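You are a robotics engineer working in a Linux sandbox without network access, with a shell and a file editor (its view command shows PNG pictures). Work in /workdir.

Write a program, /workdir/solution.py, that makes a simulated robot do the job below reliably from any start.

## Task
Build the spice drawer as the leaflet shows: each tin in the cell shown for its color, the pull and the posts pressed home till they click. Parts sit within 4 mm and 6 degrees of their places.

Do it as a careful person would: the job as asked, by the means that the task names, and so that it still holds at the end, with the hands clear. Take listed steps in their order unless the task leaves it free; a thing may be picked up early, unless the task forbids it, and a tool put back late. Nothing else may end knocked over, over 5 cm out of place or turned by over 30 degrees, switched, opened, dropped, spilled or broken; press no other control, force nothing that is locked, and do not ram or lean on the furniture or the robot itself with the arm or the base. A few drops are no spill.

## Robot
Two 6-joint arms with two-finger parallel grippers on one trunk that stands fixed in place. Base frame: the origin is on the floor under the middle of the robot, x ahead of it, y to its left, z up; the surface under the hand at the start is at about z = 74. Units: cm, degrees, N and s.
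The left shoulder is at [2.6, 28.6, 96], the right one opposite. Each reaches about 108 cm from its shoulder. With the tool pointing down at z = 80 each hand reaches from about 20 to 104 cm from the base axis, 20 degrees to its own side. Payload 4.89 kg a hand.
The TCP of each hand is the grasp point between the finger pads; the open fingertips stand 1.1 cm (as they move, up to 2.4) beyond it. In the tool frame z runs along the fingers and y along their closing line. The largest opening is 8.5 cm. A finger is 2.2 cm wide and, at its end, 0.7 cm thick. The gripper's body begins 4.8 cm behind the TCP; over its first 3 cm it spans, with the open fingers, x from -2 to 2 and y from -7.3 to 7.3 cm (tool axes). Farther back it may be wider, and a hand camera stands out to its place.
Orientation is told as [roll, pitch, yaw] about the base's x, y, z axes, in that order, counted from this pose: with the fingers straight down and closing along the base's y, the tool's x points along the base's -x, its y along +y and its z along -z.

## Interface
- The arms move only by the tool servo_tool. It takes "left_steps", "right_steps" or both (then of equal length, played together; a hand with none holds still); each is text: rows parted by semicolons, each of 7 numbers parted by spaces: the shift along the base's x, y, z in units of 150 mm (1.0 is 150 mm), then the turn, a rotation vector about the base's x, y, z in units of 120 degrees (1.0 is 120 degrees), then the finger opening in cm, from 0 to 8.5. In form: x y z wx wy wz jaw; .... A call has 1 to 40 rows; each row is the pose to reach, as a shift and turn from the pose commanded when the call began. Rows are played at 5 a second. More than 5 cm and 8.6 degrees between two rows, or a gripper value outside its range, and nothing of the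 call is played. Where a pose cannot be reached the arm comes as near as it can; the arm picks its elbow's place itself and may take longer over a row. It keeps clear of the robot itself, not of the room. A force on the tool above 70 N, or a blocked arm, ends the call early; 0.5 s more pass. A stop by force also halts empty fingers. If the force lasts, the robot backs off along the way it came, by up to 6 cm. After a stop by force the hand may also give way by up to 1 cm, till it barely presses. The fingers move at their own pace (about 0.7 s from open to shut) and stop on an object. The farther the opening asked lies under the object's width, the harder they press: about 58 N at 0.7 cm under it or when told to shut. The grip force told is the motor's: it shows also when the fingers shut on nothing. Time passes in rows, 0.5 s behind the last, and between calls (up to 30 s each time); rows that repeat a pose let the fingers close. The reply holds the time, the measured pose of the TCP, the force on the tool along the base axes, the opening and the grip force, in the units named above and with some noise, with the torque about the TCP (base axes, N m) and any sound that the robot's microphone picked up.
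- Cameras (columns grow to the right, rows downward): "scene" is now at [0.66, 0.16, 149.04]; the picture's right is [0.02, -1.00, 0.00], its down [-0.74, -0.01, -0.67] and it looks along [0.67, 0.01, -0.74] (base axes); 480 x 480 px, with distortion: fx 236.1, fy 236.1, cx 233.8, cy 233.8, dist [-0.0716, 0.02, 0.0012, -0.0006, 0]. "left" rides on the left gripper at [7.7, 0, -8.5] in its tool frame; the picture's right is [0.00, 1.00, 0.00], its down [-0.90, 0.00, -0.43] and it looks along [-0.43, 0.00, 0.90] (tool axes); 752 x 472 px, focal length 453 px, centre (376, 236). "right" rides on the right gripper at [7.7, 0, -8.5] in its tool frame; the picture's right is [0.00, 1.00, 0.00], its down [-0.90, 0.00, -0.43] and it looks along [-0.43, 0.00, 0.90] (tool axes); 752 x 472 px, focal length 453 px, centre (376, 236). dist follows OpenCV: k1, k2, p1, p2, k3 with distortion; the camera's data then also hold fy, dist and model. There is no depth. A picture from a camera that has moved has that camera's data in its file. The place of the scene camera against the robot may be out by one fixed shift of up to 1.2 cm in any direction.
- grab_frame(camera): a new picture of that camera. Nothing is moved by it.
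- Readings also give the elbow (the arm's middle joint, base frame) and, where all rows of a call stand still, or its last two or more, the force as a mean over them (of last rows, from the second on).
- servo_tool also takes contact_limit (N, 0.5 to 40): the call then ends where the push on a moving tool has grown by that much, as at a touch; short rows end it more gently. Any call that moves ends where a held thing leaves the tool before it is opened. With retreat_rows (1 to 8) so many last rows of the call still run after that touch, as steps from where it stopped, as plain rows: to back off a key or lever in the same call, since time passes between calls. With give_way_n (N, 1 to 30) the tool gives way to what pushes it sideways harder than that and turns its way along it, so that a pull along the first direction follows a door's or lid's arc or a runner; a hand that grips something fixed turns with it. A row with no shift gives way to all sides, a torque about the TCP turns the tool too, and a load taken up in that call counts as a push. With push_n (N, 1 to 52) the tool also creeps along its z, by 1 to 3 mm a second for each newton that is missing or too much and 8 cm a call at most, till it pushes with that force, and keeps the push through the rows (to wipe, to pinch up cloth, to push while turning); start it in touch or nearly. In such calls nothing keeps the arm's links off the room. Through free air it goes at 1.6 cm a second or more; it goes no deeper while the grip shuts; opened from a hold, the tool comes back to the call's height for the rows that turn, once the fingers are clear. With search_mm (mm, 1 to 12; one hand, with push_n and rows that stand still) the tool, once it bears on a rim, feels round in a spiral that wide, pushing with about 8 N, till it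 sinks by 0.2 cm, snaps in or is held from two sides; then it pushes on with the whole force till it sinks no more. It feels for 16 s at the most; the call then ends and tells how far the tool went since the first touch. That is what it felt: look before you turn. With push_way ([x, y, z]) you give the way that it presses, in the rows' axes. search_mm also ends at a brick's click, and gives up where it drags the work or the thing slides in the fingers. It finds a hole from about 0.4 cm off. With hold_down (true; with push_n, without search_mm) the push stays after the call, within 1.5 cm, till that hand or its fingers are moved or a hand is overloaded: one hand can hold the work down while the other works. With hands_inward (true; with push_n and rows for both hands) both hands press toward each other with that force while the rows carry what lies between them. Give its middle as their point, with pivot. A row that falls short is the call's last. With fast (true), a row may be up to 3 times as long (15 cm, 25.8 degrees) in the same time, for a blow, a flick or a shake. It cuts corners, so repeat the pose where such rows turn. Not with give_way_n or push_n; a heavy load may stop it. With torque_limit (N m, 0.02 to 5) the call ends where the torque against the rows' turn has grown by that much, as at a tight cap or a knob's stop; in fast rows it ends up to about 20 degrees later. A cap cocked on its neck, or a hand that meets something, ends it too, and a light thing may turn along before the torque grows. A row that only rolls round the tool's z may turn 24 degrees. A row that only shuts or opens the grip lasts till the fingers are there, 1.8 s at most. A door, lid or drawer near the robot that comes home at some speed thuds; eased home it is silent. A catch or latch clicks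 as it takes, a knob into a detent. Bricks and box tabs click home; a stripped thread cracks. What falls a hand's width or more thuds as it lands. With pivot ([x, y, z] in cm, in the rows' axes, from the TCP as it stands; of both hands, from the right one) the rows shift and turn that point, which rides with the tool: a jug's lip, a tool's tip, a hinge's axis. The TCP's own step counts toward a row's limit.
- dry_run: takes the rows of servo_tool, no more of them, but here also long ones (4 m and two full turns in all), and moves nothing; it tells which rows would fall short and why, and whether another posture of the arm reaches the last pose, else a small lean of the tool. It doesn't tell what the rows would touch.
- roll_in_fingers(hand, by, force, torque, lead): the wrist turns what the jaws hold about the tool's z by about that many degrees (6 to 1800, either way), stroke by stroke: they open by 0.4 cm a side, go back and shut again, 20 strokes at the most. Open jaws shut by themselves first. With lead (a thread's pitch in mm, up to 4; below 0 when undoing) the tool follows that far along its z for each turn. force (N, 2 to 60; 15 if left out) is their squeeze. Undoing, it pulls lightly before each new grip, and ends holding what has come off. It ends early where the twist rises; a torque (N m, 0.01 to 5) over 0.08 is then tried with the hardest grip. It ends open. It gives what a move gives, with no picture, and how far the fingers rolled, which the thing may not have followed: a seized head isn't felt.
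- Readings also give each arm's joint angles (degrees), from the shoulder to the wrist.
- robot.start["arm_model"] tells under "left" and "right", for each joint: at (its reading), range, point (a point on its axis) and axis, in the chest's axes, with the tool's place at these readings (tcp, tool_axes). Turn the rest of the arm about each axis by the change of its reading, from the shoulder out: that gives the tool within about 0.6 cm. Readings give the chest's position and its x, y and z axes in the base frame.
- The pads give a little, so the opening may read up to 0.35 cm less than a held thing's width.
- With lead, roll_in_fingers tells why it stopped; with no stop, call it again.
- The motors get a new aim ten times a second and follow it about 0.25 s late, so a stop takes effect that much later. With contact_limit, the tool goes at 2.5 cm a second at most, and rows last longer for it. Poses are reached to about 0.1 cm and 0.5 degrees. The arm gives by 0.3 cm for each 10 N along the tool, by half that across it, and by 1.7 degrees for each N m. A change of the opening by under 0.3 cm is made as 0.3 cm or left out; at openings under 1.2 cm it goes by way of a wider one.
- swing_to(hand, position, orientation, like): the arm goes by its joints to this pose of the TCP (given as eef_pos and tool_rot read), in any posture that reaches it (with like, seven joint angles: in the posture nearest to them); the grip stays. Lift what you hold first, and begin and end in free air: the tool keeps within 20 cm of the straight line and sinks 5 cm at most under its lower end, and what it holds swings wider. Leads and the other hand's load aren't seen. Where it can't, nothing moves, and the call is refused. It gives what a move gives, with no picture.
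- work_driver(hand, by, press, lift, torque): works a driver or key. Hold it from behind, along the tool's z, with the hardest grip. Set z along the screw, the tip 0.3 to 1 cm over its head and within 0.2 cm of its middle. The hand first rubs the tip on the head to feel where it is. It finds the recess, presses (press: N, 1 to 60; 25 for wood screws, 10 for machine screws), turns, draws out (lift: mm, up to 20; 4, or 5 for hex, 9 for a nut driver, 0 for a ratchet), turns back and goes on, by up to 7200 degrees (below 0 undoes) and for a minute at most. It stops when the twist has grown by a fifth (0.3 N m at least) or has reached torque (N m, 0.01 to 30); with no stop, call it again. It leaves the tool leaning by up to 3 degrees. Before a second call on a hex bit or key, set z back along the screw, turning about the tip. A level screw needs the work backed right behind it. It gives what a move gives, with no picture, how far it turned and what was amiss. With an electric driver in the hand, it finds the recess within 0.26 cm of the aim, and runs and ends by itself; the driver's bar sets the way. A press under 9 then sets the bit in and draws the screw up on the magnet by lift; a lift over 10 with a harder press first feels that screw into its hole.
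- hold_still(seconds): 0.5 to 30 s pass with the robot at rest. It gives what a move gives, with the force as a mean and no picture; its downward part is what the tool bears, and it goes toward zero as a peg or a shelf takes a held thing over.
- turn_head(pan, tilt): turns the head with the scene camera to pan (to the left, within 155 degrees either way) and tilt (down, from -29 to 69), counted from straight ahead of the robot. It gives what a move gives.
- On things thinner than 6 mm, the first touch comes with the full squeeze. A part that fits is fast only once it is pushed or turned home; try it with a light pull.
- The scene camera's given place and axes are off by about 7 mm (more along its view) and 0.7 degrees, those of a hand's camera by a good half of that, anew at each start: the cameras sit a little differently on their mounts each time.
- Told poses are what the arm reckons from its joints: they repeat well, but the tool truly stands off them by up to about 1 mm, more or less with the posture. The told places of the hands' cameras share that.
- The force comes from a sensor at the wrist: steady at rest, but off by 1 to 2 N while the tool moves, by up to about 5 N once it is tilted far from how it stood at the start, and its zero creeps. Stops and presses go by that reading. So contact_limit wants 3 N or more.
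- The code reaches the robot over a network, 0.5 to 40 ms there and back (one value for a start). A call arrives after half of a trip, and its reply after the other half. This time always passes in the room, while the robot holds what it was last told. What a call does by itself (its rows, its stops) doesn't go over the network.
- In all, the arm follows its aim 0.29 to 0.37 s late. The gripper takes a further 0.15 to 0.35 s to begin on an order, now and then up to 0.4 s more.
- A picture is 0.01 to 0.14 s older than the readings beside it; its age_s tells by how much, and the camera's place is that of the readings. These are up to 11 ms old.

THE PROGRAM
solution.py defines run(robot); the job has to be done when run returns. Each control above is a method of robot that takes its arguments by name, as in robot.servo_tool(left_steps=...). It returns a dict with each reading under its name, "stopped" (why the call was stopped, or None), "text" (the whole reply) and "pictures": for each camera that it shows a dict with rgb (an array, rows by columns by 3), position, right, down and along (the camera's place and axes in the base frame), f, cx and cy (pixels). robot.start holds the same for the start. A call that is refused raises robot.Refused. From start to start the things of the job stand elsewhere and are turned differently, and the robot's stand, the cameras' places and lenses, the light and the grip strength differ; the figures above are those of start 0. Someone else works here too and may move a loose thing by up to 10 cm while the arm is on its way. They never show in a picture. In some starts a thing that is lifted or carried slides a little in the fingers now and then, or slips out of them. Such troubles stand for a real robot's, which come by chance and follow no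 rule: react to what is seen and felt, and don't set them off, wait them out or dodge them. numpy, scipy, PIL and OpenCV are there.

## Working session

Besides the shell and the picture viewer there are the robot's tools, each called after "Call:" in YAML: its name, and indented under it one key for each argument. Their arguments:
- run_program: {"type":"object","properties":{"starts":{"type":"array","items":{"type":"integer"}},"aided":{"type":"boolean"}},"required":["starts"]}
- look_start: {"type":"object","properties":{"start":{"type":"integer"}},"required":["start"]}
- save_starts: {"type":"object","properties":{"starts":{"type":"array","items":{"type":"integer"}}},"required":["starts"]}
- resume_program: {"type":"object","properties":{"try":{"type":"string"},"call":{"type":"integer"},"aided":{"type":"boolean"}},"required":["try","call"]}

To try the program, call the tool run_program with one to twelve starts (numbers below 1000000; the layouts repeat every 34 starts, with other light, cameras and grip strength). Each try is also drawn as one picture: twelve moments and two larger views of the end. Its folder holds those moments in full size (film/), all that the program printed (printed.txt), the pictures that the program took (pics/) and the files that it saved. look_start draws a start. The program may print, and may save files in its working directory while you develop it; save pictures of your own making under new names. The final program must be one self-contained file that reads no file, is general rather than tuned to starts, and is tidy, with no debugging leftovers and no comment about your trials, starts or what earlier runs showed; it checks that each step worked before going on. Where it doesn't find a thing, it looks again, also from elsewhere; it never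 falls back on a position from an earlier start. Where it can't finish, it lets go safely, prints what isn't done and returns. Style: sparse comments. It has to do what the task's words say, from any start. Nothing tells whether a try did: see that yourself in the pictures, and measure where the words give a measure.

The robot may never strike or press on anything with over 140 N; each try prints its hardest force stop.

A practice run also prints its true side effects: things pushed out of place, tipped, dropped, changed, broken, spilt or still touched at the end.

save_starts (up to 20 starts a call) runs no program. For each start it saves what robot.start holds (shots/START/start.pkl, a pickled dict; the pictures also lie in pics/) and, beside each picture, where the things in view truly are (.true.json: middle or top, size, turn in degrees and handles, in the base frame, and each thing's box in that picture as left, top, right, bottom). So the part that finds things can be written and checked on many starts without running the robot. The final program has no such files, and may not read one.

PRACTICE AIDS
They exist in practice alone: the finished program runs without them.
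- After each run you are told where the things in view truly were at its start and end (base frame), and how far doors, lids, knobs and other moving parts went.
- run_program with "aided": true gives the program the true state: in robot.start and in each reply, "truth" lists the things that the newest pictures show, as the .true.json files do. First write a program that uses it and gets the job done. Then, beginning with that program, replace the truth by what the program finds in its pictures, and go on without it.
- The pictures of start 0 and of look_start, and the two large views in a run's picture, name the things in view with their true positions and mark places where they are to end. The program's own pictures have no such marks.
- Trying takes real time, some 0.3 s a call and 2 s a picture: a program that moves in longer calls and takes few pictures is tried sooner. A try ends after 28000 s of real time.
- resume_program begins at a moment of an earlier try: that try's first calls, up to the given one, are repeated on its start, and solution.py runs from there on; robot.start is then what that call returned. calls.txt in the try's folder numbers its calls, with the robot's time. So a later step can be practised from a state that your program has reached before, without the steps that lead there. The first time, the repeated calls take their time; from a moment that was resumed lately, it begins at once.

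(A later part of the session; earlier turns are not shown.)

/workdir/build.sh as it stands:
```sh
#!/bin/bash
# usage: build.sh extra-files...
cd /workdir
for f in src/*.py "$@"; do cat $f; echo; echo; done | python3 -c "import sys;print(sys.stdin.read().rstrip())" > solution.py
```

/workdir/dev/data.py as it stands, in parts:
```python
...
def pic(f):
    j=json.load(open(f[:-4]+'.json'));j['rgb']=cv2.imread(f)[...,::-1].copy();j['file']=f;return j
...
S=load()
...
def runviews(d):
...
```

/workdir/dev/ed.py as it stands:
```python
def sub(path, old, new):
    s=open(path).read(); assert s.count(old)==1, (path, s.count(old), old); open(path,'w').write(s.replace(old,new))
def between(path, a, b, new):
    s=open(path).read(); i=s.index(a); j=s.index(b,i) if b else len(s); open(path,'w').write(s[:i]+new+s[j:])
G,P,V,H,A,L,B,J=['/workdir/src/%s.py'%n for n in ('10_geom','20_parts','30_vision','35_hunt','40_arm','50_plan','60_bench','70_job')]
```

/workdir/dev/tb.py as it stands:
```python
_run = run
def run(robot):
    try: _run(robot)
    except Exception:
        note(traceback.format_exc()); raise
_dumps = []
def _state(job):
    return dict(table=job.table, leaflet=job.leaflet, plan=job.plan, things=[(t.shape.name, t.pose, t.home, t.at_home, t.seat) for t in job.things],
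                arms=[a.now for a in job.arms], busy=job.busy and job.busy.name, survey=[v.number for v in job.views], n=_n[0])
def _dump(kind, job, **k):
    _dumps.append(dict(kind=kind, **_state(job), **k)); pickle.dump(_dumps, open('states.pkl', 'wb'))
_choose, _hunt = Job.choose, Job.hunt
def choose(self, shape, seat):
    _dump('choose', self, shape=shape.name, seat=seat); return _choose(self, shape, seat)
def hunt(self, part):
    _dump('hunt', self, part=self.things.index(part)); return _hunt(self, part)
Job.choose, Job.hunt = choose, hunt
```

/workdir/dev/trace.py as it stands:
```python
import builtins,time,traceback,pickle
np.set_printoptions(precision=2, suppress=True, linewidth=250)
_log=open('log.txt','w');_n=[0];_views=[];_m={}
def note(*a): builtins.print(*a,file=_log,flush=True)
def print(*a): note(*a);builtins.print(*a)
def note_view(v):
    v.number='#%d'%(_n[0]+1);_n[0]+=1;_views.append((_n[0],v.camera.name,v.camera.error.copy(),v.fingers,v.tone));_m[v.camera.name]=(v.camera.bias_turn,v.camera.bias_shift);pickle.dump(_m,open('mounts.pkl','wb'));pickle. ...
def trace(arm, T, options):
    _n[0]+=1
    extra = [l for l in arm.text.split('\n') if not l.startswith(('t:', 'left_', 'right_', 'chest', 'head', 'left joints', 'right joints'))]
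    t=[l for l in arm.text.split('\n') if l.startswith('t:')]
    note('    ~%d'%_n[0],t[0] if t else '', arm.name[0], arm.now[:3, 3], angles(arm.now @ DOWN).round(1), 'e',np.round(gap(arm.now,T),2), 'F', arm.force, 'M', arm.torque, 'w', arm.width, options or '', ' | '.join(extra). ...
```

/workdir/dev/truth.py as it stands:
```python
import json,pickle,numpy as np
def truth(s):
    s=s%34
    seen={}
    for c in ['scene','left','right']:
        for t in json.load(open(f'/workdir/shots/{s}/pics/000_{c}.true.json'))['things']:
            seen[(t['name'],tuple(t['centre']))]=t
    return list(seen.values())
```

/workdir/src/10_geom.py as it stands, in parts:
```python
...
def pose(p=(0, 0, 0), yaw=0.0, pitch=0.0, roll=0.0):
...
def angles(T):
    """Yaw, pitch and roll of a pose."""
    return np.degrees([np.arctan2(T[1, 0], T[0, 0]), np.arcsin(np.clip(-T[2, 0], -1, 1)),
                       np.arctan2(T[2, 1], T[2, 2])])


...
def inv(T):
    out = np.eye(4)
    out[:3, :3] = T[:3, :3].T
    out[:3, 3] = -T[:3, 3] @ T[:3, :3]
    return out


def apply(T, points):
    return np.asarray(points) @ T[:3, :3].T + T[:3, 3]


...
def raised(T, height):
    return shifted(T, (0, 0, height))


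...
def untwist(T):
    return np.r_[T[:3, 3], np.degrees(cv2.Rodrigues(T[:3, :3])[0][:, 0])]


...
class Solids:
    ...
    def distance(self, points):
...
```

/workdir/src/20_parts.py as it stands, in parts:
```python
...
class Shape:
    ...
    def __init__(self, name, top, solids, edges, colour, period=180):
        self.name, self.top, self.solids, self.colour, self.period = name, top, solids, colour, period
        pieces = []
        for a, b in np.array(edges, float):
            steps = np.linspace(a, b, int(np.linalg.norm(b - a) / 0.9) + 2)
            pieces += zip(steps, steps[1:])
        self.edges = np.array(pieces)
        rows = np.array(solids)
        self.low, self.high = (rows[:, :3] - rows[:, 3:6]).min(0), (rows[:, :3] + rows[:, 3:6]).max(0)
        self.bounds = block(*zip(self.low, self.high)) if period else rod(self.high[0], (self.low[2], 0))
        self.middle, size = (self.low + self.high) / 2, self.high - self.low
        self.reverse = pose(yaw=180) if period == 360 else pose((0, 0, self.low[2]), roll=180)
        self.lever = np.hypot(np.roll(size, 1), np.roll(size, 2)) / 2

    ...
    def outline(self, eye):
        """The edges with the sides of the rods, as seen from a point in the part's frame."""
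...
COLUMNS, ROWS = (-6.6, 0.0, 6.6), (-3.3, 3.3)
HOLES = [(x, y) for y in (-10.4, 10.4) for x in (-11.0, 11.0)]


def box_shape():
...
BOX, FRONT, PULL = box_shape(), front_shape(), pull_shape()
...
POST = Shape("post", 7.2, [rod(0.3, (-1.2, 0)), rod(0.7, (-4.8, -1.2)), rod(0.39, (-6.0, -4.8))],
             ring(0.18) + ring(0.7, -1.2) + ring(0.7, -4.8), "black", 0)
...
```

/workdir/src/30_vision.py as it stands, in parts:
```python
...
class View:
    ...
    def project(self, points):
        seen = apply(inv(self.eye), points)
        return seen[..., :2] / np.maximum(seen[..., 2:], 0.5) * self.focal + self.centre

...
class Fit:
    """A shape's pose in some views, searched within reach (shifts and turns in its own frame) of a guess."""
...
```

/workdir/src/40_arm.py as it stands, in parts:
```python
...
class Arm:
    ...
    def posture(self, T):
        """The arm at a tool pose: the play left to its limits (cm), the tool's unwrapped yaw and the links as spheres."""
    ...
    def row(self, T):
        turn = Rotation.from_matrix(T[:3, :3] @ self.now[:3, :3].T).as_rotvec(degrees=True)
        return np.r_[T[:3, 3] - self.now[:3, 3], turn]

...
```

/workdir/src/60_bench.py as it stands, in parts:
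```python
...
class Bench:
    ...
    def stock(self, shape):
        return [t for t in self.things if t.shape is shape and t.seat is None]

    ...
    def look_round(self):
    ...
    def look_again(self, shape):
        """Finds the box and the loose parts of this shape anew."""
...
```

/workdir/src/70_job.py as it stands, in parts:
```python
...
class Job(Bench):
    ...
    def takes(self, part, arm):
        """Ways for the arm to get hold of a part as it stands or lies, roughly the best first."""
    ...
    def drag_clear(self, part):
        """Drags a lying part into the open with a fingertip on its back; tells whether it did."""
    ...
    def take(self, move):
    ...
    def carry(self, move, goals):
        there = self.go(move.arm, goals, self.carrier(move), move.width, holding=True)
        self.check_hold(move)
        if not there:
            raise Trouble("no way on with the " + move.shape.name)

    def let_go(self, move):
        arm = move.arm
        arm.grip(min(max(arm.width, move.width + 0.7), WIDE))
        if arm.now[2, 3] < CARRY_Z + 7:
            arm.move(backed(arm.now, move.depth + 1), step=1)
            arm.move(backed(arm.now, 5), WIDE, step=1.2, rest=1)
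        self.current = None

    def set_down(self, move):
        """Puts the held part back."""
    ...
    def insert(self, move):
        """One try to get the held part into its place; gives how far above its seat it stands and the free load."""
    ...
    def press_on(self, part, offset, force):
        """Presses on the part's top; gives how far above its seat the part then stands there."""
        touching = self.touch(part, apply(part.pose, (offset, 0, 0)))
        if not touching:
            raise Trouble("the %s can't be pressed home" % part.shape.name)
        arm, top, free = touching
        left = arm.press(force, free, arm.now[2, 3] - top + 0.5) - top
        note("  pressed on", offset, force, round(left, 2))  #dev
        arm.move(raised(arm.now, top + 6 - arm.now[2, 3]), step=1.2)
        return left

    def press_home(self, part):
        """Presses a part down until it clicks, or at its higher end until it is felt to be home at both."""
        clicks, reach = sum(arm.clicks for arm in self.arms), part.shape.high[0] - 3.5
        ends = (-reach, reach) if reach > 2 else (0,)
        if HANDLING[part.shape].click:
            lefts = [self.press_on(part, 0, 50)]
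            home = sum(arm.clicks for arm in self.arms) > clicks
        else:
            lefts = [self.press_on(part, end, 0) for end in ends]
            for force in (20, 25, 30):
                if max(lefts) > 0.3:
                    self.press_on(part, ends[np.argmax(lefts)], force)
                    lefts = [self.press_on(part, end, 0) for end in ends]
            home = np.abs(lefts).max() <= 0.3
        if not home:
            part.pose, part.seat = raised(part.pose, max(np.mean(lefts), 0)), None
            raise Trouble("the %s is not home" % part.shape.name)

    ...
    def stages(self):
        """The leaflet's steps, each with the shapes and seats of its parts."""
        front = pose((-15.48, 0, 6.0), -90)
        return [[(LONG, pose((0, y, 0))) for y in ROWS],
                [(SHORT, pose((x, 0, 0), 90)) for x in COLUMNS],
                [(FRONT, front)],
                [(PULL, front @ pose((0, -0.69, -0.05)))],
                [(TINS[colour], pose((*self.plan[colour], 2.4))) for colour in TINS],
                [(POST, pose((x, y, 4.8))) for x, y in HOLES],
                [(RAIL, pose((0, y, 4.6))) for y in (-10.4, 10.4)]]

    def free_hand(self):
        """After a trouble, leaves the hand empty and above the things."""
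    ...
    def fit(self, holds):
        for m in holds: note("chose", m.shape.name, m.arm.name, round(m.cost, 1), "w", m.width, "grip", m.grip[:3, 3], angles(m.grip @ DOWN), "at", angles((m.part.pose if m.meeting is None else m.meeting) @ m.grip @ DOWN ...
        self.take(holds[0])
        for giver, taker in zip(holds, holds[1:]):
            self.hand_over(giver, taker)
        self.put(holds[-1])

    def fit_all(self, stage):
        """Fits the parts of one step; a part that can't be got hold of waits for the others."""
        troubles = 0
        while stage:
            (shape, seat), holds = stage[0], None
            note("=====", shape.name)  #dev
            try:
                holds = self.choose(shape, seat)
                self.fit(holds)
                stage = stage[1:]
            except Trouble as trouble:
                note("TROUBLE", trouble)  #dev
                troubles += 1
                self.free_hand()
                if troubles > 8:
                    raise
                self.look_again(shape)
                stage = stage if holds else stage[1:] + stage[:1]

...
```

```bash
cd /workdir; cat dev/slip.py; cat src/35_hunt.py
```

```text
DROPS = {"long": .5, "short": .5, "front": 0, "pull": .7, "tin": .5, "post": .5, "rail": .6}
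_carry = Job.carry
def carry(self, move, goals):
    if self.drop_now:
        self.drop_now = False
        arm = move.arm
        goals = list(goals)
        path = goals and self.carrier(move).route(arm.now, goals[0], move.width)
        if path:
            path = path + [path[-1]] * 8
            n = int(self.rng.integers(1, 6))
            rows = [arm.row(T) for T in path[:n + 3]]
            text = "; ".join(" ".join("%.6f" % v for v in (*r[:3] / 15, *r[3:] / 120, 0 if k < n - 1 else min(8.5, move.width + 0.6))) for k, r in enumerate(rows))
            arm.read(arm.robot.servo_tool(**{arm.name + "_steps": text})); trace(arm, arm.now, {})
            arm.play([arm.now] * 5, min(8.5, move.width + 0.6))
            arm.grip(0)
            note("DROP", move.shape.name, n, arm.now[:3, 3])
            self.check_hold(move)
    _carry(self, move, goals)
Job.carry = carry
_fit = Job.fit
def fit(self, holds):
    part = holds[0].part
    if id(part) not in self.seen:
        self.seen.add(id(part))
        self.drop_now = self.rng.uniform() < [v for k, v in DROPS.items() if k in part.shape.name][0]
    _fit(self, holds)
Job.fit = fit
_choose2 = Job.choose
def choose(self, shape, seat):
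    try: return _choose2(self, shape, seat)
    except Trouble:
        self.nones += 1
        if self.nones > 2: raise Giveup("no plan")
        raise
Job.choose = choose
class Giveup(Exception): pass
def build(self):
    self.drop_now, self.seen = False, set()
    self.look_round()
    self.rng = np.random.default_rng(int(abs(self.box.pose[0, 3]) * 1000))
    for stage in self.stages():
        self.nones = 0
        try:
            self.fit_all(stage)
        except (Trouble, Giveup) as t:
            note("FAILED", stage[0][0].name, t)
            if stage[0][0] in (LONG, FRONT): raise Trouble(str(t))
Job.build = build
# ---------------------------------------------------------------- finding a fallen part

@lru_cache(maxsize=None)
def core_and_shell(shape):
    """Points well inside a shape and points just outside it."""
    points = np.random.default_rng(0).uniform(shape.low - 1, shape.high + 1, (20000, 3))
    away = Solids([(np.eye(4), shape.solids)]).distance(points)
    return points[away < -0.1][:50], points[(away > 0.6) & (away < 1)][:70]


class Cloud:
    """A grid over an area: how much its points look like a colour, and how far they are from the known things."""

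    def __init__(self, colour, views, area, half, around, cell=0.4):
        self.cell, self.corner = cell, np.array([-half[0], -half[1], -cell])
        xs, ys, zs = (np.arange(a, b, cell) for a, b in zip(self.corner, (*half, 14)))
        maps = [np.dstack([likeness(v, colour, v.image) ** (0.4 if colour == "gold" else 1), v.mask()]) for v in views]
        self.mean, self.least, self.gap = np.zeros((3, len(xs), len(ys), len(zs)), np.float32)
        for k, z in enumerate(zs):
            grid = apply(area, np.stack(np.broadcast_arrays(xs[:, None], ys, z), -1))
            like, valid = np.moveaxis([v.at(v.project(grid), m) for v, m in zip(views, maps)], -1, 0)
            valid = valid > 0.99
            self.mean[..., k] = (like * valid).sum(0) / (valid.sum(0) + 0.5)
            self.least[..., k] = np.where(valid, like, 1).min(0) * valid.any(0)
            likely = cv2.dilate(self.mean[..., k], np.ones((3, 3), np.uint8)) > 0.15
            self.gap[..., k] = z
            self.gap[..., k][likely] = np.minimum(z, Solids(around).distance(grid[likely]))
        self.mean[self.gap < -0.15] = -1

    def at(self, grid, places, turns, points):
        index = np.rint((places[:, None] + points @ turns.transpose(0, 2, 1) - self.corner) / self.cell).astype(int)
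        return grid[tuple(np.clip(index, 0, np.subtract(grid.shape, 1)).T)]

    def score(self, shape, places, turns):
        """How well the shape fills the colour at these poses of its middle, and rests on something."""
        core, shell = (points - shape.middle for points in core_and_shell(shape))
        afloat = np.maximum(self.at(self.gap, places, turns, core).min(0) - 0.6, 0)
        return (self.at(self.mean, places, turns, core).mean(0) - self.at(self.least, places, turns, shell).mean(0)
                - 0.1 * afloat - 0.02 * places[:, 2])

    def climb(self, shape, level, count):
        """Poses that score well, from many random ones; with level, only those that lie square on a face."""
        random, weights = np.random.default_rng(0), np.maximum(self.mean, 0).ravel().astype(float) ** 3 + 1e-9
        spots = random.choice(len(weights), 20000, p=weights / weights.sum())
        places = self.corner + self.cell * np.transpose(np.unravel_index(spots, self.mean.shape))
        euler = random.uniform(0, 360, (len(places), 3))
        euler[:, 1:] -= level * (euler[:, 1:] % 90)
        turns = Rotation.from_euler("ZYX", euler, degrees=True).as_matrix()
        keep = np.argsort(-self.score(shape, places, turns))[:250]
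        places, turns, size = places[keep], turns[keep], (shape.high - shape.low) / 2
        for spread in np.geomspace(1, 0.06, 25):
            shift, tilt = random.normal(0, spread, (2, 24, len(keep), 3)) * (random.uniform(0, 1, (2, 24, len(keep), 3)) < 0.6)
            shift[0] = tilt[0] = 0
            tilt = tilt[..., :1] * turns[:, 2] * 2 / size.max() if level else tilt * 2 / shape.lever
            places = (places + np.einsum("nij,knj->kni", turns, shift * (0.5 + size / 3))).reshape(-1, 3)
            turns = np.tile(turns, (24, 1, 1)) @ Rotation.from_rotvec(tilt.reshape(-1, 3)).as_matrix()
            scores = self.score(shape, places, turns).reshape(24, -1)
            best = scores.argmax(0) * len(keep) + np.arange(len(keep))
            places, turns = places[best], turns[best]
        return distinct(shape, [np.r_[np.c_[turns[k], places[k] - turns[k] @ shape.middle], [[0, 0, 0, 1]]]
                                for k in np.argsort(-scores.max(0))], count)


def distinct(shape, poses, count):
    """The first of the poses that don't fill nearly the same space as an earlier one."""
    kept = []
    for T in poses:
        points = apply(T, core_and_shell(shape)[0])
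        if len(kept) < count and all(Solids([(P, [shape.bounds])]).distance(points).max() > 0.35 for P in kept):
            kept.append(T)
    return kept


def attitudes(shape, T):
    """A pose and those that fill about the same space the other ways up and round."""
    rolls = (0, 45, 90, 135) if shape is RAIL else (0, 180)
    return [T @ pose(shape.middle, yaw, 0, roll) @ pose(-shape.middle)
            for yaw in (0, 180)[:1 + (shape.period == 360)] for roll in rolls]


def find_fallen(shape, views, area, half, around, likely=()):
    """The best pose of a shape in any attitude, and how well it fits the pictures and rests on something."""
    reach = np.r_[0.8, 0.8, 0.8, np.minimum(np.degrees(0.9 / shape.lever), 20) * (1, 1, bool(shape.period))]
    support, random = Solids(around + [(area, [block((-99, 99), (-99, 99), (-9, 0))])]), np.random.default_rng(0)
    twins = Solids([(P, solids) for P, solids in around if solids is shape.solids])
    others = Solids([(P, solids) for P, solids in around if solids is not RESTS.get(shape)])

    def refined(T, scale=1.0):
        points = apply(T, core_and_shell(shape)[0])
        close = [(P, solids) for P, solids in around if gap(P, T)[0] < 32]
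        near = sorted(views, key=lambda v: gap(v.eye, T)[0] - 25 * v.shows(points, close).mean())[:3]
        fit = Fit(shape, T, near, scale * reach, close)
        afloat = support.distance(apply(fit.pose, shape.edges[:, 0])).min()
        points = apply(fit.pose, core_and_shell(shape)[0])
        own = np.mean((twins.distance(points) > 0.1) & (others.distance(points) > -0.1)) ** 2
        coloured = min(1, 5 * colour_share(shape.colour, points, near, close)) ** 0.5
        return fit.match.sum() / (fit.seen + 15) * own * coloured / (1 + (afloat / 1.2) ** 2), fit.pose

    cloud, found = Cloud(shape.colour, views, area, half, around), []
    guesses = [area @ T for level in (True, False) for T in cloud.climb(shape, level, 16 if shape is POST else 6)]
    guesses += [T for T, _ in scan(shape, views, area, half, 6)]
    guesses = [T for guess in [*likely, *guesses] for T in attitudes(shape, guess)]
    for count in (6, 4, 3, 2, 1):
        found = sorted(found + [refined(T) for T in guesses], key=lambda f: -f[0])
        best = [T for P in distinct(shape, [T for _, T in found], count) for T in attitudes(shape, P)]
        guesses = best + [T @ twist(random.normal(0, 1, 6) * reach * (1 + shape.lever[2] / 6, 1, 1, 1, 1, 1)) for T in best]
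    return max(found[0], refined(found[0][1], 0.3), key=lambda f: f[0])


def squared(shape, T):
    """A found pose set square where it nearly is so, and on the table or in its rest where it is nearly there."""
    middle, axis = apply(T, shape.middle), T[:3, 2]
    if not shape.period:
        T = pose((0, 0, 0), np.degrees(np.arctan2(axis[1], axis[0])), np.degrees(np.arccos(np.clip(axis[2], -1, 1))))
    k = np.abs(T[2, :3]).argmax()
    turn = np.cross(T[:3, k] * np.sign(T[2, k]), (0, 0, 1))
    flat = np.linalg.norm(turn @ T[:3, :3] * shape.lever) < 0.45
    if flat:
        T = twist(np.r_[0, 0, 0, np.degrees(turn)]) @ T
    if shape is RAIL and T[2, 2] < -0.5:
        T = T @ pose(roll=180)
    height = (shape.high - shape.low)[k] / 2
    levels = TABLE_Z + np.array([height, shape.top - height if T[2, 2] > 0.9 else height])
    if flat and np.abs(levels - middle[2]).min() < 0.4:
        middle[2] = levels[np.abs(levels - middle[2]).argmin()]
    return shifted(T, middle - apply(T, shape.middle))
```

```bash
cd /workdir; python3 - <<'E'
import sys;sys.path.insert(0,'dev')
from ed import *
sub(P,'''HOLES = [(x, y) for y in (-10.4, 10.4) for x in (-11.0, 11.0)]
''','''HOLES = [(x, y) for y in (-10.4, 10.4) for x in (-11.0, 11.0)]
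PULL_CHANNEL = 0.69
''')
sub(J,"front @ pose((0, -0.69, -0.05))","front @ pose((0, -PULL_CHANNEL, -0.05))")
sub(J,"apply(part.pose, (offset, 0, 0)))","apply(part.pose, (offset, PULL_CHANNEL * (part.shape is PULL), 0)))")
sub(J,"self.press_on(part, 0, 50)","self.press_on(part, 0, 56)")
sub(J,'''    except Trouble as trouble:
        left = [''','''    except Exception as trouble:
        note(traceback.format_exc())  #dev
        with contextlib.suppress(Trouble):
            job.free_hand()
        left = [''')
E
cat > dev/drag.py <<'E'
_press = Arm.press
def press(self, most, free, travel=0.5):
    return self.now[2, 3] if most == 48 else _press(self, most, free, travel)
Arm.press = press
def build(self):
    self.look_round()
    st = self.stages()
    pull = self.stock(PULL)[0]
    was = pull.pose
    note("DRAG pull", self.drag_clear(pull), untwist(inv(was) @ pull.pose))
    self.look_again(PULL)
    self.fit_all(st[2]); self.fit_all(st[3])
    for shape, seat in (st[1][0], st[5][0]):
        move = self.choose(shape, seat)[0]
        self.take(move)
        c = self.box.pose[:3, 3]
        side = apply(self.table, (0, 0, 0)) - apply(self.table, (1, 0, 0))
        T = pose(c + side * 14.2, angles(self.box.pose)[0]) if shape is POST else pose(c - side * 14.5, angles(self.box.pose)[0])
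        T[2, 3] = 74 + shape.top + 1.5
        best = [T @ pose(yaw=y) @ move.grip for y in (0, 180, 90, 270)[:4 if shape is POST else 2]]
        self.carry(move, [raised(G, 6) for G in best if move.arm.posture(G)])
        move.part.pose = move.arm.now @ inv(move.grip)
        self.let_go(move)
        self.hunt(move.part)
        was = move.part.pose
        note("DRAG", shape.name, "takes", len([1 for a in self.arms for _ in self.takes(move.part, a)]), self.drag_clear(move.part), (move.part.pose - was)[:3, 3])
        self.hunt(move.part)
        note("DRAG result", (apply(move.part.pose, shape.middle) - apply(was, shape.middle)))
Job.build = build
E
./build.sh dev/trace.py dev/tb.py dev/drag.py; python3 -c "import solution"; rm -f log.txt
```

```text
(no output)
```

Call:
run_program:
  starts: [171,173,176,175]

```text
start 171: the program ran to its end; ended at 461 s after 176 calls; force stops 0; side effects: none; picture: runs/032_start171/film.png
truly, at the start (base frame, cm): spice drawer box middle [68.6, 4.3, 77.1], turned 82.0 degrees; long divider middle [86.9, 2.0, 77.3], turned -96.0 degrees; long divider middle [90.4, 1.6, 77.3], turned -96.0 degrees; short divider middle [77.9, 42.9, 77.3], turned -26.0 degrees; short divider middle [76.2, 39.4, 77.3], turned -26.0 degrees; short divider middle [74.6, 36.0, 77.3], turned -26.0 degrees; slotted drawer front middle [71.7, 26.4, 80.6], turned -92.0 degrees; paprika tin middle [60.7, -28.5, 77.9], turned 178.0 degrees; basil tin middle [94.4, -28.3, 77.9], turned 8.0 degrees; curry tin middle [62.1, -18.6, 77.9], turned -36.0 degrees; salt tin middle [72.1, -27.2, 77.9], turned -84.0 degrees; gallery rail middle [80.5, -40.1, 76.1], turned 18.0 degrees; gallery rail middle [81.8, -44.1, 76.1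], turned 18.0 degrees; edge pull middle [93.0, 45.5, 74.9], turned -30.0 degrees; rail post middle [81.2, -18.6, 78.1], turned -81.0 degrees; rail post middle [81.9, -22.8, 78.1], turned -81.0 degrees
truly, at the end (base frame, cm): spice drawer box middle [68.6, 4.3, 77.1], turned 82.0 degrees; long divider middle [86.9, 2.0, 77.3], turned -96.0 degrees; long divider middle [90.4, 1.6, 77.3], turned -96.0 degrees; short divider middle [77.9, 42.9, 77.3], turned -26.0 degrees; short divider middle [76.2, 39.4, 77.3], turned -26.0 degrees; short divider middle [83.3, 5.5, 76.7], turned -98.0 degrees; slotted drawer front middle [66.7, -10.6, 80.2], turned 82.0 degrees; paprika tin middle [60.7, -28.5, 77.9], turned 178.0 degrees; basil tin middle [94.4, -28.3, 77.9], turned 8.0 degrees; curry tin middle [62.1, -18.6, 77.9], turned -36.0 degrees; salt tin middle [72.1, -27.2, 77.9], turned -84.0 degrees; gallery rail middle [80.5, -40.1, 76.1], turned 18.0 degrees; gallery rail middle [81.8, -44.1, 76.1], turned 18.0 degrees; edge pull middle [66.6, -11.4, 85.2], turned 82.0 degrees; rail post middle [81.2, -18.6, 78.1], turned -81.0 degrees; rail post middle [81.9, -22.8, 78.1], turned -81.0 degrees
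The spice drawer is built.

start 173: the program ran to its end; ended at 1297 s after 390 calls; force stops 0; side effects: none; picture: runs/032_start173/film.png
truly, at the start (base frame, cm): spice drawer box middle [70.4, 0.9, 77.1], turned -92.0 degrees; long divider middle [89.5, -5.1, 77.3], turned -86.0 degrees; long divider middle [93.1, -4.9, 77.3], turned -86.0 degrees; short divider middle [69.0, 42.1, 77.3], turned 20.0 degrees; short divider middle [70.3, 38.5, 77.3], turned 20.0 degrees; short divider middle [71.7, 35.0, 77.3], turned 20.0 degrees; slotted drawer front middle [71.5, 22.3, 80.6], turned -82.0 degrees; paprika tin middle [95.5, -32.8, 77.9], turned 144.0 degrees; basil tin middle [71.1, -20.2, 77.9], turned -100.0 degrees; curry tin middle [84.7, -45.7, 77.9], turned -22.0 degrees; salt tin middle [69.6, -30.7, 77.9], turned -72.0 degrees; gallery rail middle [67.0, -38.5, 76.1], turned -2.0 degrees; gallery rail middle [66.8, -42.7, 76.1], turned -2.0 degrees; edge pull middle [93.0, 25.5, 74.9], turned -176.0 degrees; rail post middle [82.5, -19.9, 78.1], turned -99.0 degrees; rail post middle [81.8, -24.1, 78.1], turned -99.0 degrees
truly, at the end (base frame, cm): spice drawer box middle [70.3, 0.9, 77.1], turned -92.0 degrees; long divider middle [89.7, -5.1, 77.3], turned -87.0 degrees; long divider middle [92.8, -4.5, 78.3], turned -90.0 degrees; short divider middle [69.0, 42.1, 77.3], turned 20.0 degrees; short divider middle [70.3, 38.5, 77.3], turned 20.0 degrees; short divider middle [84.5, 1.5, 74.3], turned -92.0 degrees; slotted drawer front middle [70.9, 15.9, 80.2], turned -92.0 degrees; paprika tin middle [95.5, -32.8, 77.9], turned 144.0 degrees; basil tin middle [71.1, -20.2, 77.9], turned -100.0 degrees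; curry tin middle [84.7, -45.7, 77.9], turned -22.0 degrees; salt tin middle [69.6, -30.7, 77.9], turned -72.0 degrees; gallery rail middle [67.0, -38.5, 76.1], turned -2.0 degrees; gallery rail middle [66.8, -42.7, 76.1], turned -2.0 degrees; edge pull middle [70.9, 16.6, 85.2], turned -92.0 degrees; rail post middle [82.5, -19.9, 78.1], turned -99.0 degrees; rail post middle [81.8, -24.1, 78.1], turned -99.0 degrees
Stopped: the post was not found. Not fitted: blue tin, yellow tin, green tin, red tin, short divider, short divider, short divider, long divider, long divider, post, post, post, post, rail, rail.

start 176: the program ran to its end; ended at 427 s after 167 calls; force stops 0; side effects: none; picture: runs/032_start176/film.png
truly, at the start (base frame, cm): spice drawer box middle [68.1, 4.8, 77.1], turned -91.0 degrees; long divider middle [89.6, 5.1, 77.3], turned -109.0 degrees; long divider middle [93.0, 3.9, 77.3], turned -109.0 degrees; short divider middle [81.7, 42.9, 77.3], turned 7.0 degrees; short divider middle [82.1, 39.1, 77.3], turned 7.0 degrees; short divider middle [82.6, 35.3, 77.3], turned 7.0 degrees; slotted drawer front middle [69.5, 26.1, 80.6], turned -92.0 degrees; paprika tin middle [63.0, -17.7, 77.9], turned 59.0 degrees; basil tin middle [57.7, -29.8, 77.9], turned 71.0 degrees; curry tin middle [83.4, -47.1, 77.9], turned -8.0 degrees; salt tin middle [79.9, -17.7, 77.9], turned -97.0 degrees; gallery rail middle [75.8, -36.1, 76.1], turned -3.0 degrees; gallery rail middle [75.5, -40.3, 76.1], turned -3.0 degrees; edge pull middle [93.3, 23.1, 74.9], turned 99.0 degrees; rail post middle [93.0, -15.6, 78.1], turned -84.0 degrees; rail post middle [93.4, -19.8, 78.1], turned -84.0 degrees
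truly, at the end (base frame, cm): spice drawer box middle [68.2, 4.8, 77.1], turned -91.0 degrees; long divider middle [89.6, 5.1, 77.3], turned -109.0 degrees; long divider middle [93.0, 3.9, 77.3], turned -109.0 degrees; short divider middle [81.7, 42.9, 77.3], turned 7.0 degrees; short divider middle [82.7, 5.2, 76.7], turned -91.0 degrees; short divider middle [82.6, 35.3, 77.3], turned 7.0 degrees; slotted drawer front middle [68.4, 19.8, 80.2], turned -91.0 degrees; paprika tin middle [63.0, -17.7, 77.9], turned 59.0 degrees; basil tin middle [57.7, -29.8, 77.9], turned 71.0 degrees; curry tin middle [83.4, -47.1, 77.9], turned -8.0 degrees; salt tin middle [79.9, -17.7, 77.9], turned -97.0 degrees; gallery rail middle [75.8, -36.1, 76.1], turned -3.0 degrees; gallery rail middle [75.5, -40.3, 76.1], turned -3.0 degrees; edge pull middle [68.4, 20.6, 85.2], turned -91.0 degrees; rail post middle [93.0, -15.6, 78.1], turned -84.0 degrees; rail post middle [93.4, -19.8, 78.1], turned -84.0 degrees
The spice drawer is built.

start 175: the program ran to its end; ended at 456 s after 175 calls; force stops 0; side effects: none; picture: runs/032_start175/film.png
truly, at the start (base frame, cm): spice drawer box middle [69.0, 4.2, 77.1], turned -93.0 degrees; long divider middle [89.3, 2.7, 77.3], turned -94.0 degrees; long divider middle [92.8, 2.4, 77.3], turned -94.0 degrees; short divider middle [72.5, 43.1, 77.3], turned 5.0 degrees; short divider middle [72.8, 39.3, 77.3], turned 5.0 degrees; short divider middle [73.2, 35.5, 77.3], turned 5.0 degrees; slotted drawer front middle [70.6, 25.4, 80.6], turned -88.0 degrees; paprika tin middle [66.7, -20.9, 77.9], turned 85.0 degrees; basil tin middle [67.7, -29.6, 77.9], turned -87.0 degrees; curry tin middle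 [84.1, -18.0, 77.9], turned 3.0 degrees; salt tin middle [70.7, -49.1, 77.9], turned 150.0 degrees; gallery rail middle [74.4, -37.5, 76.1], turned 2.0 degrees; gallery rail middle [74.5, -41.7, 76.1], turned 2.0 degrees; edge pull middle [91.1, 23.8, 74.9], turned 148.0 degrees; rail post middle [76.2, -19.8, 78.1], turned -90.0 degrees; rail post middle [76.3, -24.0, 78.1], turned -90.0 degrees
truly, at the end (base frame, cm): spice drawer box middle [69.1, 4.2, 77.1], turned -93.0 degrees; long divider middle [89.3, 2.7, 77.3], turned -94.0 degrees; long divider middle [92.8, 2.4, 77.3], turned -94.0 degrees; short divider middle [72.5, 43.1, 77.3], turned 5.0 degrees; short divider middle [72.8, 39.3, 77.3], turned 5.0 degrees; short divider middle [83.7, 4.9, 76.7], turned -93.0 degrees; slotted drawer front middle [69.9, 19.2, 80.2], turned -93.0 degrees; paprika tin middle [66.7, -20.9, 77.9], turned 85.0 degrees; basil tin middle [67.7, -29.6, 77.9], turned -87.0 degrees; curry tin middle [84.1, -18.0, 77.9], turned 3.0 degrees; salt tin middle [70.7, -49.1, 77.9], turned 150.0 degrees; gallery rail middle [74.4, -37.5, 76.1], turned 2.0 degrees; gallery rail middle [74.5, -41.7, 76.1], turned 2.0 degrees; edge pull middle [70.0, 20.0, 85.2], turned -93.0 degrees; rail post middle [76.2, -19.8, 78.1], turned -90.0 degrees; rail post middle [76.3, -24.0, 78.1], turned -90.0 degrees
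The spice drawer is built.
```

```bash
cd /workdir; for s in 171 173 176 175; do echo "== $s"; grep -h "DRAG\|dragged\|pressed on\|TROUBLE\|^hunt\|^found\|again pull\| 1$" runs/032_start$s/log.txt | cut -c1-150; done
```

```text
== 171
  dragged pull [93.01 45.57 75.85] [0. 7. 0.] [ 0.05  6.83 -0.02] [ 0.1 -2.6  3.8]
DRAG pull True [-5.96 -3.34 -0.    0.    0.    0.  ]
again pull [ 0.17  0.06  0.   -0.   -0.    0.45]
  press -0.17 [-6.6  4.6 31.3] 1
  pressed on 0 56 0.04
hunt short divider ['#141', '#143', '#145'] q 0.63 off 0.8 [83.26  5.53 76.64] [ 0.   -0.01  1.  ]
found short divider [83.26  5.53 76.7 ] [-98.18  -0.    -0.  ]
DRAG short divider takes 60 False [0. 0. 0.]
hunt short divider ['#147', '#149', '#151'] q 0.76 off 0.1 [83.33  5.57 76.64] [0. 0. 1.]
found short divider [83.33  5.57 76.7 ] [-98.12  -0.     0.  ]
DRAG result [0.07 0.04 0.  ]
hunt post ['#164', '#166', '#168'] q 0.57 off 0.0 [54.55  4.63 77.18] [ 0. -0. -1.]
found post [54.55  4.63 77.  ] [ -47.55    0.   -180.  ]
DRAG post takes 108 False [0. 0. 0.]
hunt post ['#170', '#172', '#174'] q 0.58 off 0.0 [54.57  4.62 77.21] [-0.01  0.   -1.  ]
found post [54.57  4.62 77.  ] [159.62   0.   180.  ]
DRAG result [ 0.02 -0.01  0.  ]
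== 173
DRAG pull False [0. 0. 0. 0. 0. 0.]
again pull [ 0.    0.02 -0.    0.    0.   -0.37]
  press -0.16 [-5.   3.2 33.6] 1
  pressed on 0 56 0.05
hunt short divider ['#128', '#130', '#132'] q 0.60 off 37.0 [71.7  34.93 77.3 ] [ 0. -0.  1.]
hunt short divider ['#134', '#136', '#138'] q 0.24 off 4.1 [73.55 38.55 77.42] [ 0.    0.39 -0.92]
hunt short divider ['#158', '#160', '#162'] q 0.62 off 1.8 [94.55 -1.06 77.18] [-0.05 -0.47  0.88]
found short divider [94.55 -1.06 77.18] [ 91.25   2.7  -28.08]
  dragged short divider [94.55 -1.06 77.82] [1.04 3.86 0.  ] [ 1.09  3.9  -0.2 ] [-0.4 -1.7 -0.7]
DRAG short divider takes 0 True [1.09 3.9  0.  ]
hunt short divider ['#172', '#174', '#176'] q 0.45 off 40.0 [71.69 34.93 77.3 ] [-0.  0.  1.]
hunt short divider ['#178', '#180', '#182'] q 0.20 off 34.8 [78.05  0.73 79.3 ] [ 0.02 -0.43 -0.9 ]
hunt short divider ['#202', '#205', '#207'] q 0.34 off 1.9 [61.97  1.97 77.74] [ 0.   -0.54  0.84]
hunt short divider ['#209', '#211', '#213'] q 0.31 off 0.8 [61.23  1.59 79.42] [-0.01  0.11  0.99]
hunt short divider ['#233', '#235', '#237'] q 0.22 off 19.0 [79.7  -1.44 77.31] [0.02 0.03 1.  ]
found short divider [61.97  1.97 77.74] [ 88.08  -0.02 147.65]
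DRAG result [-32.58   3.03   0.56]
hunt post ['#251', '#253', '#256'] q 0.36 off 40.8 [ 80.55 -32.31  77.91] [-0.01 -0.01  1.  ]
hunt post ['#258', '#260', '#262'] q 0.27 off 10.2 [ 76.69 -41.71  75.06] [-1.   -0.   -0.06]
hunt post ['#281', '#283', '#285'] q 0.35 off 2.8 [90.35  5.94 77.3 ] [ 0.11 -0.86 -0.5 ]
hunt post ['#287', '#289', '#291'] q 0.27 off 2.7 [87.98  7.21 75.03] [ 1.    0.01 -0.08]
hunt post ['#311', '#313', '#315'] q 0.31 off 3.8 [90.7   4.54 76.87] [-0.01  0.99  0.11]
found post [90.35  5.94 77.3 ] [-108.55   59.74 -180.  ]
  dragged post [90.35  5.94 78.11] [ 0. 19.  0.] [-0.03 19.    0.02] [-0.3 -0.6 -1. ]
DRAG post takes 0 True [-0.03 19.    0.  ]
hunt post ['#324', '#326', '#328'] q 0.26 off 18.2 [88.02  6.87 74.99] [ 0.   -0.99 -0.11]
hunt post ['#330', '#332', '#334'] q 0.29 off 0.1 [87.96  6.79 75.01] [ 0.71 -0.68  0.17]
hunt post ['#354', '#356', '#358'] q 0.31 off 4.9 [90.37  2.8  77.43] [ 0.03 -0.97 -0.22]
hunt post ['#360', '#362', '#364'] q 0.28 off 4.6 [87.73  6.6  75.65] [0.15 0.92 0.37]
hunt post ['#384', '#386', '#388'] q 0.29 off 1.3 [87.95  7.31 75.13] [-0.94 -0.01 -0.35]
== 176
  dragged pull [93.19 23.17 75.85] [-1.04  3.86  0.  ] [-1.02  3.79 -0.02] [ 0.5 -1.6  4.4]
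DRAG pull True [-0.39  3.91 -0.    0.    0.    0.  ]
again pull [ 0.05 -0.11  0.    0.    0.    0.39]
  press -0.16 [-4.5  1.9 26.1] 1
  pressed on 0 56 -0.02
hunt short divider ['#132', '#134', '#136'] q 0.75 off 0.8 [82.72  5.25 76.65] [-0.    0.01  1.  ]
found short divider [82.72  5.25 76.7 ] [-91.56   0.     0.  ]
DRAG short divider takes 101 False [0. 0. 0.]
hunt short divider ['#138', '#140', '#142'] q 0.77 off 0.0 [82.72  5.22 76.65] [-0.    0.01  1.  ]
found short divider [82.72  5.22 76.7 ] [-91.54   0.     0.  ]
DRAG result [-0.   -0.02  0.  ]
hunt post ['#155', '#157', '#159'] q 0.58 off 0.1 [53.9   4.45 77.18] [ 0.  0. -1.]
found post [53.9   4.45 77.  ] [179.24   0.   180.  ]
DRAG post takes 108 False [0. 0. 0.]
hunt post ['#161', '#163', '#165'] q 0.56 off 0.0 [53.92  4.45 77.14] [ 0.  0. -1.]
found post [53.92  4.45 77.  ] [ 169.84    0.   -180.  ]
DRAG result [ 0.01 -0.    0.  ]
== 175
  dragged pull [91.18 23.84 75.85] [4.95 4.95 0.  ] [4.95 4.93 0.01] [-1.6 -2.2  4.8]
DRAG pull True [ 6.8  -1.58 -0.    0.    0.    0.  ]
again pull [-0.71  0.12  0.    0.    0.   -0.1 ]
  press -0.17 [-6.   1.5 25.8] 1
  pressed on 0 56 0.09
hunt short divider ['#134', '#136', '#138'] q 0.72 off 1.1 [83.65  4.97 76.78] [ 0.   -0.01  1.  ]
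found short divider [83.65  4.97 76.7 ] [86.72 -0.   -0.  ]
DRAG short divider takes 86 False [0. 0. 0.]
hunt short divider ['#140', '#142', '#144'] q 0.72 off 0.0 [83.69  4.96 76.72] [ 0.   -0.01  1.  ]
found short divider [83.69  4.96 76.7 ] [86.74 -0.   -0.  ]
DRAG result [ 0.04 -0.01  0.  ]
hunt post ['#157', '#159', '#161'] q 0.52 off 0.1 [54.77  3.94 77.36] [ 0. -0. -1.]
hunt post ['#163', '#165', '#167'] q 0.55 off 0.0 [54.74  3.92 77.36] [-0. -0. -1.]
found post [54.74  3.92 77.  ] [  22.34    0.   -180.  ]
DRAG post takes 81 False [0. 0. 0.]
hunt post ['#169', '#171', '#173'] q 0.53 off 0.0 [54.76  3.94 77.31] [ 0. -0. -1.]
found post [54.76  3.94 77.  ] [ -60.24    0.   -180.  ]
DRAG result [0.02 0.01 0.  ]
```

```bash
cd /workdir/dev; cat > t_p.py <<'E'
from data import *
ims=[]
for run,ns,c in (('032_start171',(164,166,168),(54.55,4.63,77)),('032_start176',(155,157,159),(53.9,4.45,77))):
    V=runviews('/workdir/runs/'+run);row=[]
    for n in ns:
        v=V[n];u=v.project(np.array([c],float))[0].astype(int);im=np.pad(pic(v.file)['rgb'][...,::-1],((60,60),(60,60),(0,0)))[u[1]:u[1]+120,u[0]:u[0]+120].astype(float)
        row.append(cv2.resize((255*np.clip(im/im.max(),0,1)**.6).astype(np.uint8),None,fx=4,fy=4,interpolation=cv2.INTER_CUBIC))
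    ims.append(np.hstack(row))
    for roll in (0,180):
        T=S.pose(c,0,0,roll)@S.pose(-S.POST.middle);f=S.Fit(S.POST,T,[V[n] for n in ns],(.5,.5,.5,5,5,0));print(run,roll,f.quality,f.seen,S.apply(f.pose,S.POST.middle))
cv2.imwrite('/workdir/tmp/v.png',np.vstack(ims))
E
python3 t_p.py
```

```text
032_start171 0 0.7398883174412886 111 [54.549  4.632 77.184]
032_start171 180 0.6554721736614113 110 [54.548  4.63  77.185]
032_start176 0 0.7143520977623031 111 [53.904  4.449 77.178]
032_start176 180 0.6551547049331921 110 [53.904  4.448 77.183]
```

View /workdir/tmp/v.png

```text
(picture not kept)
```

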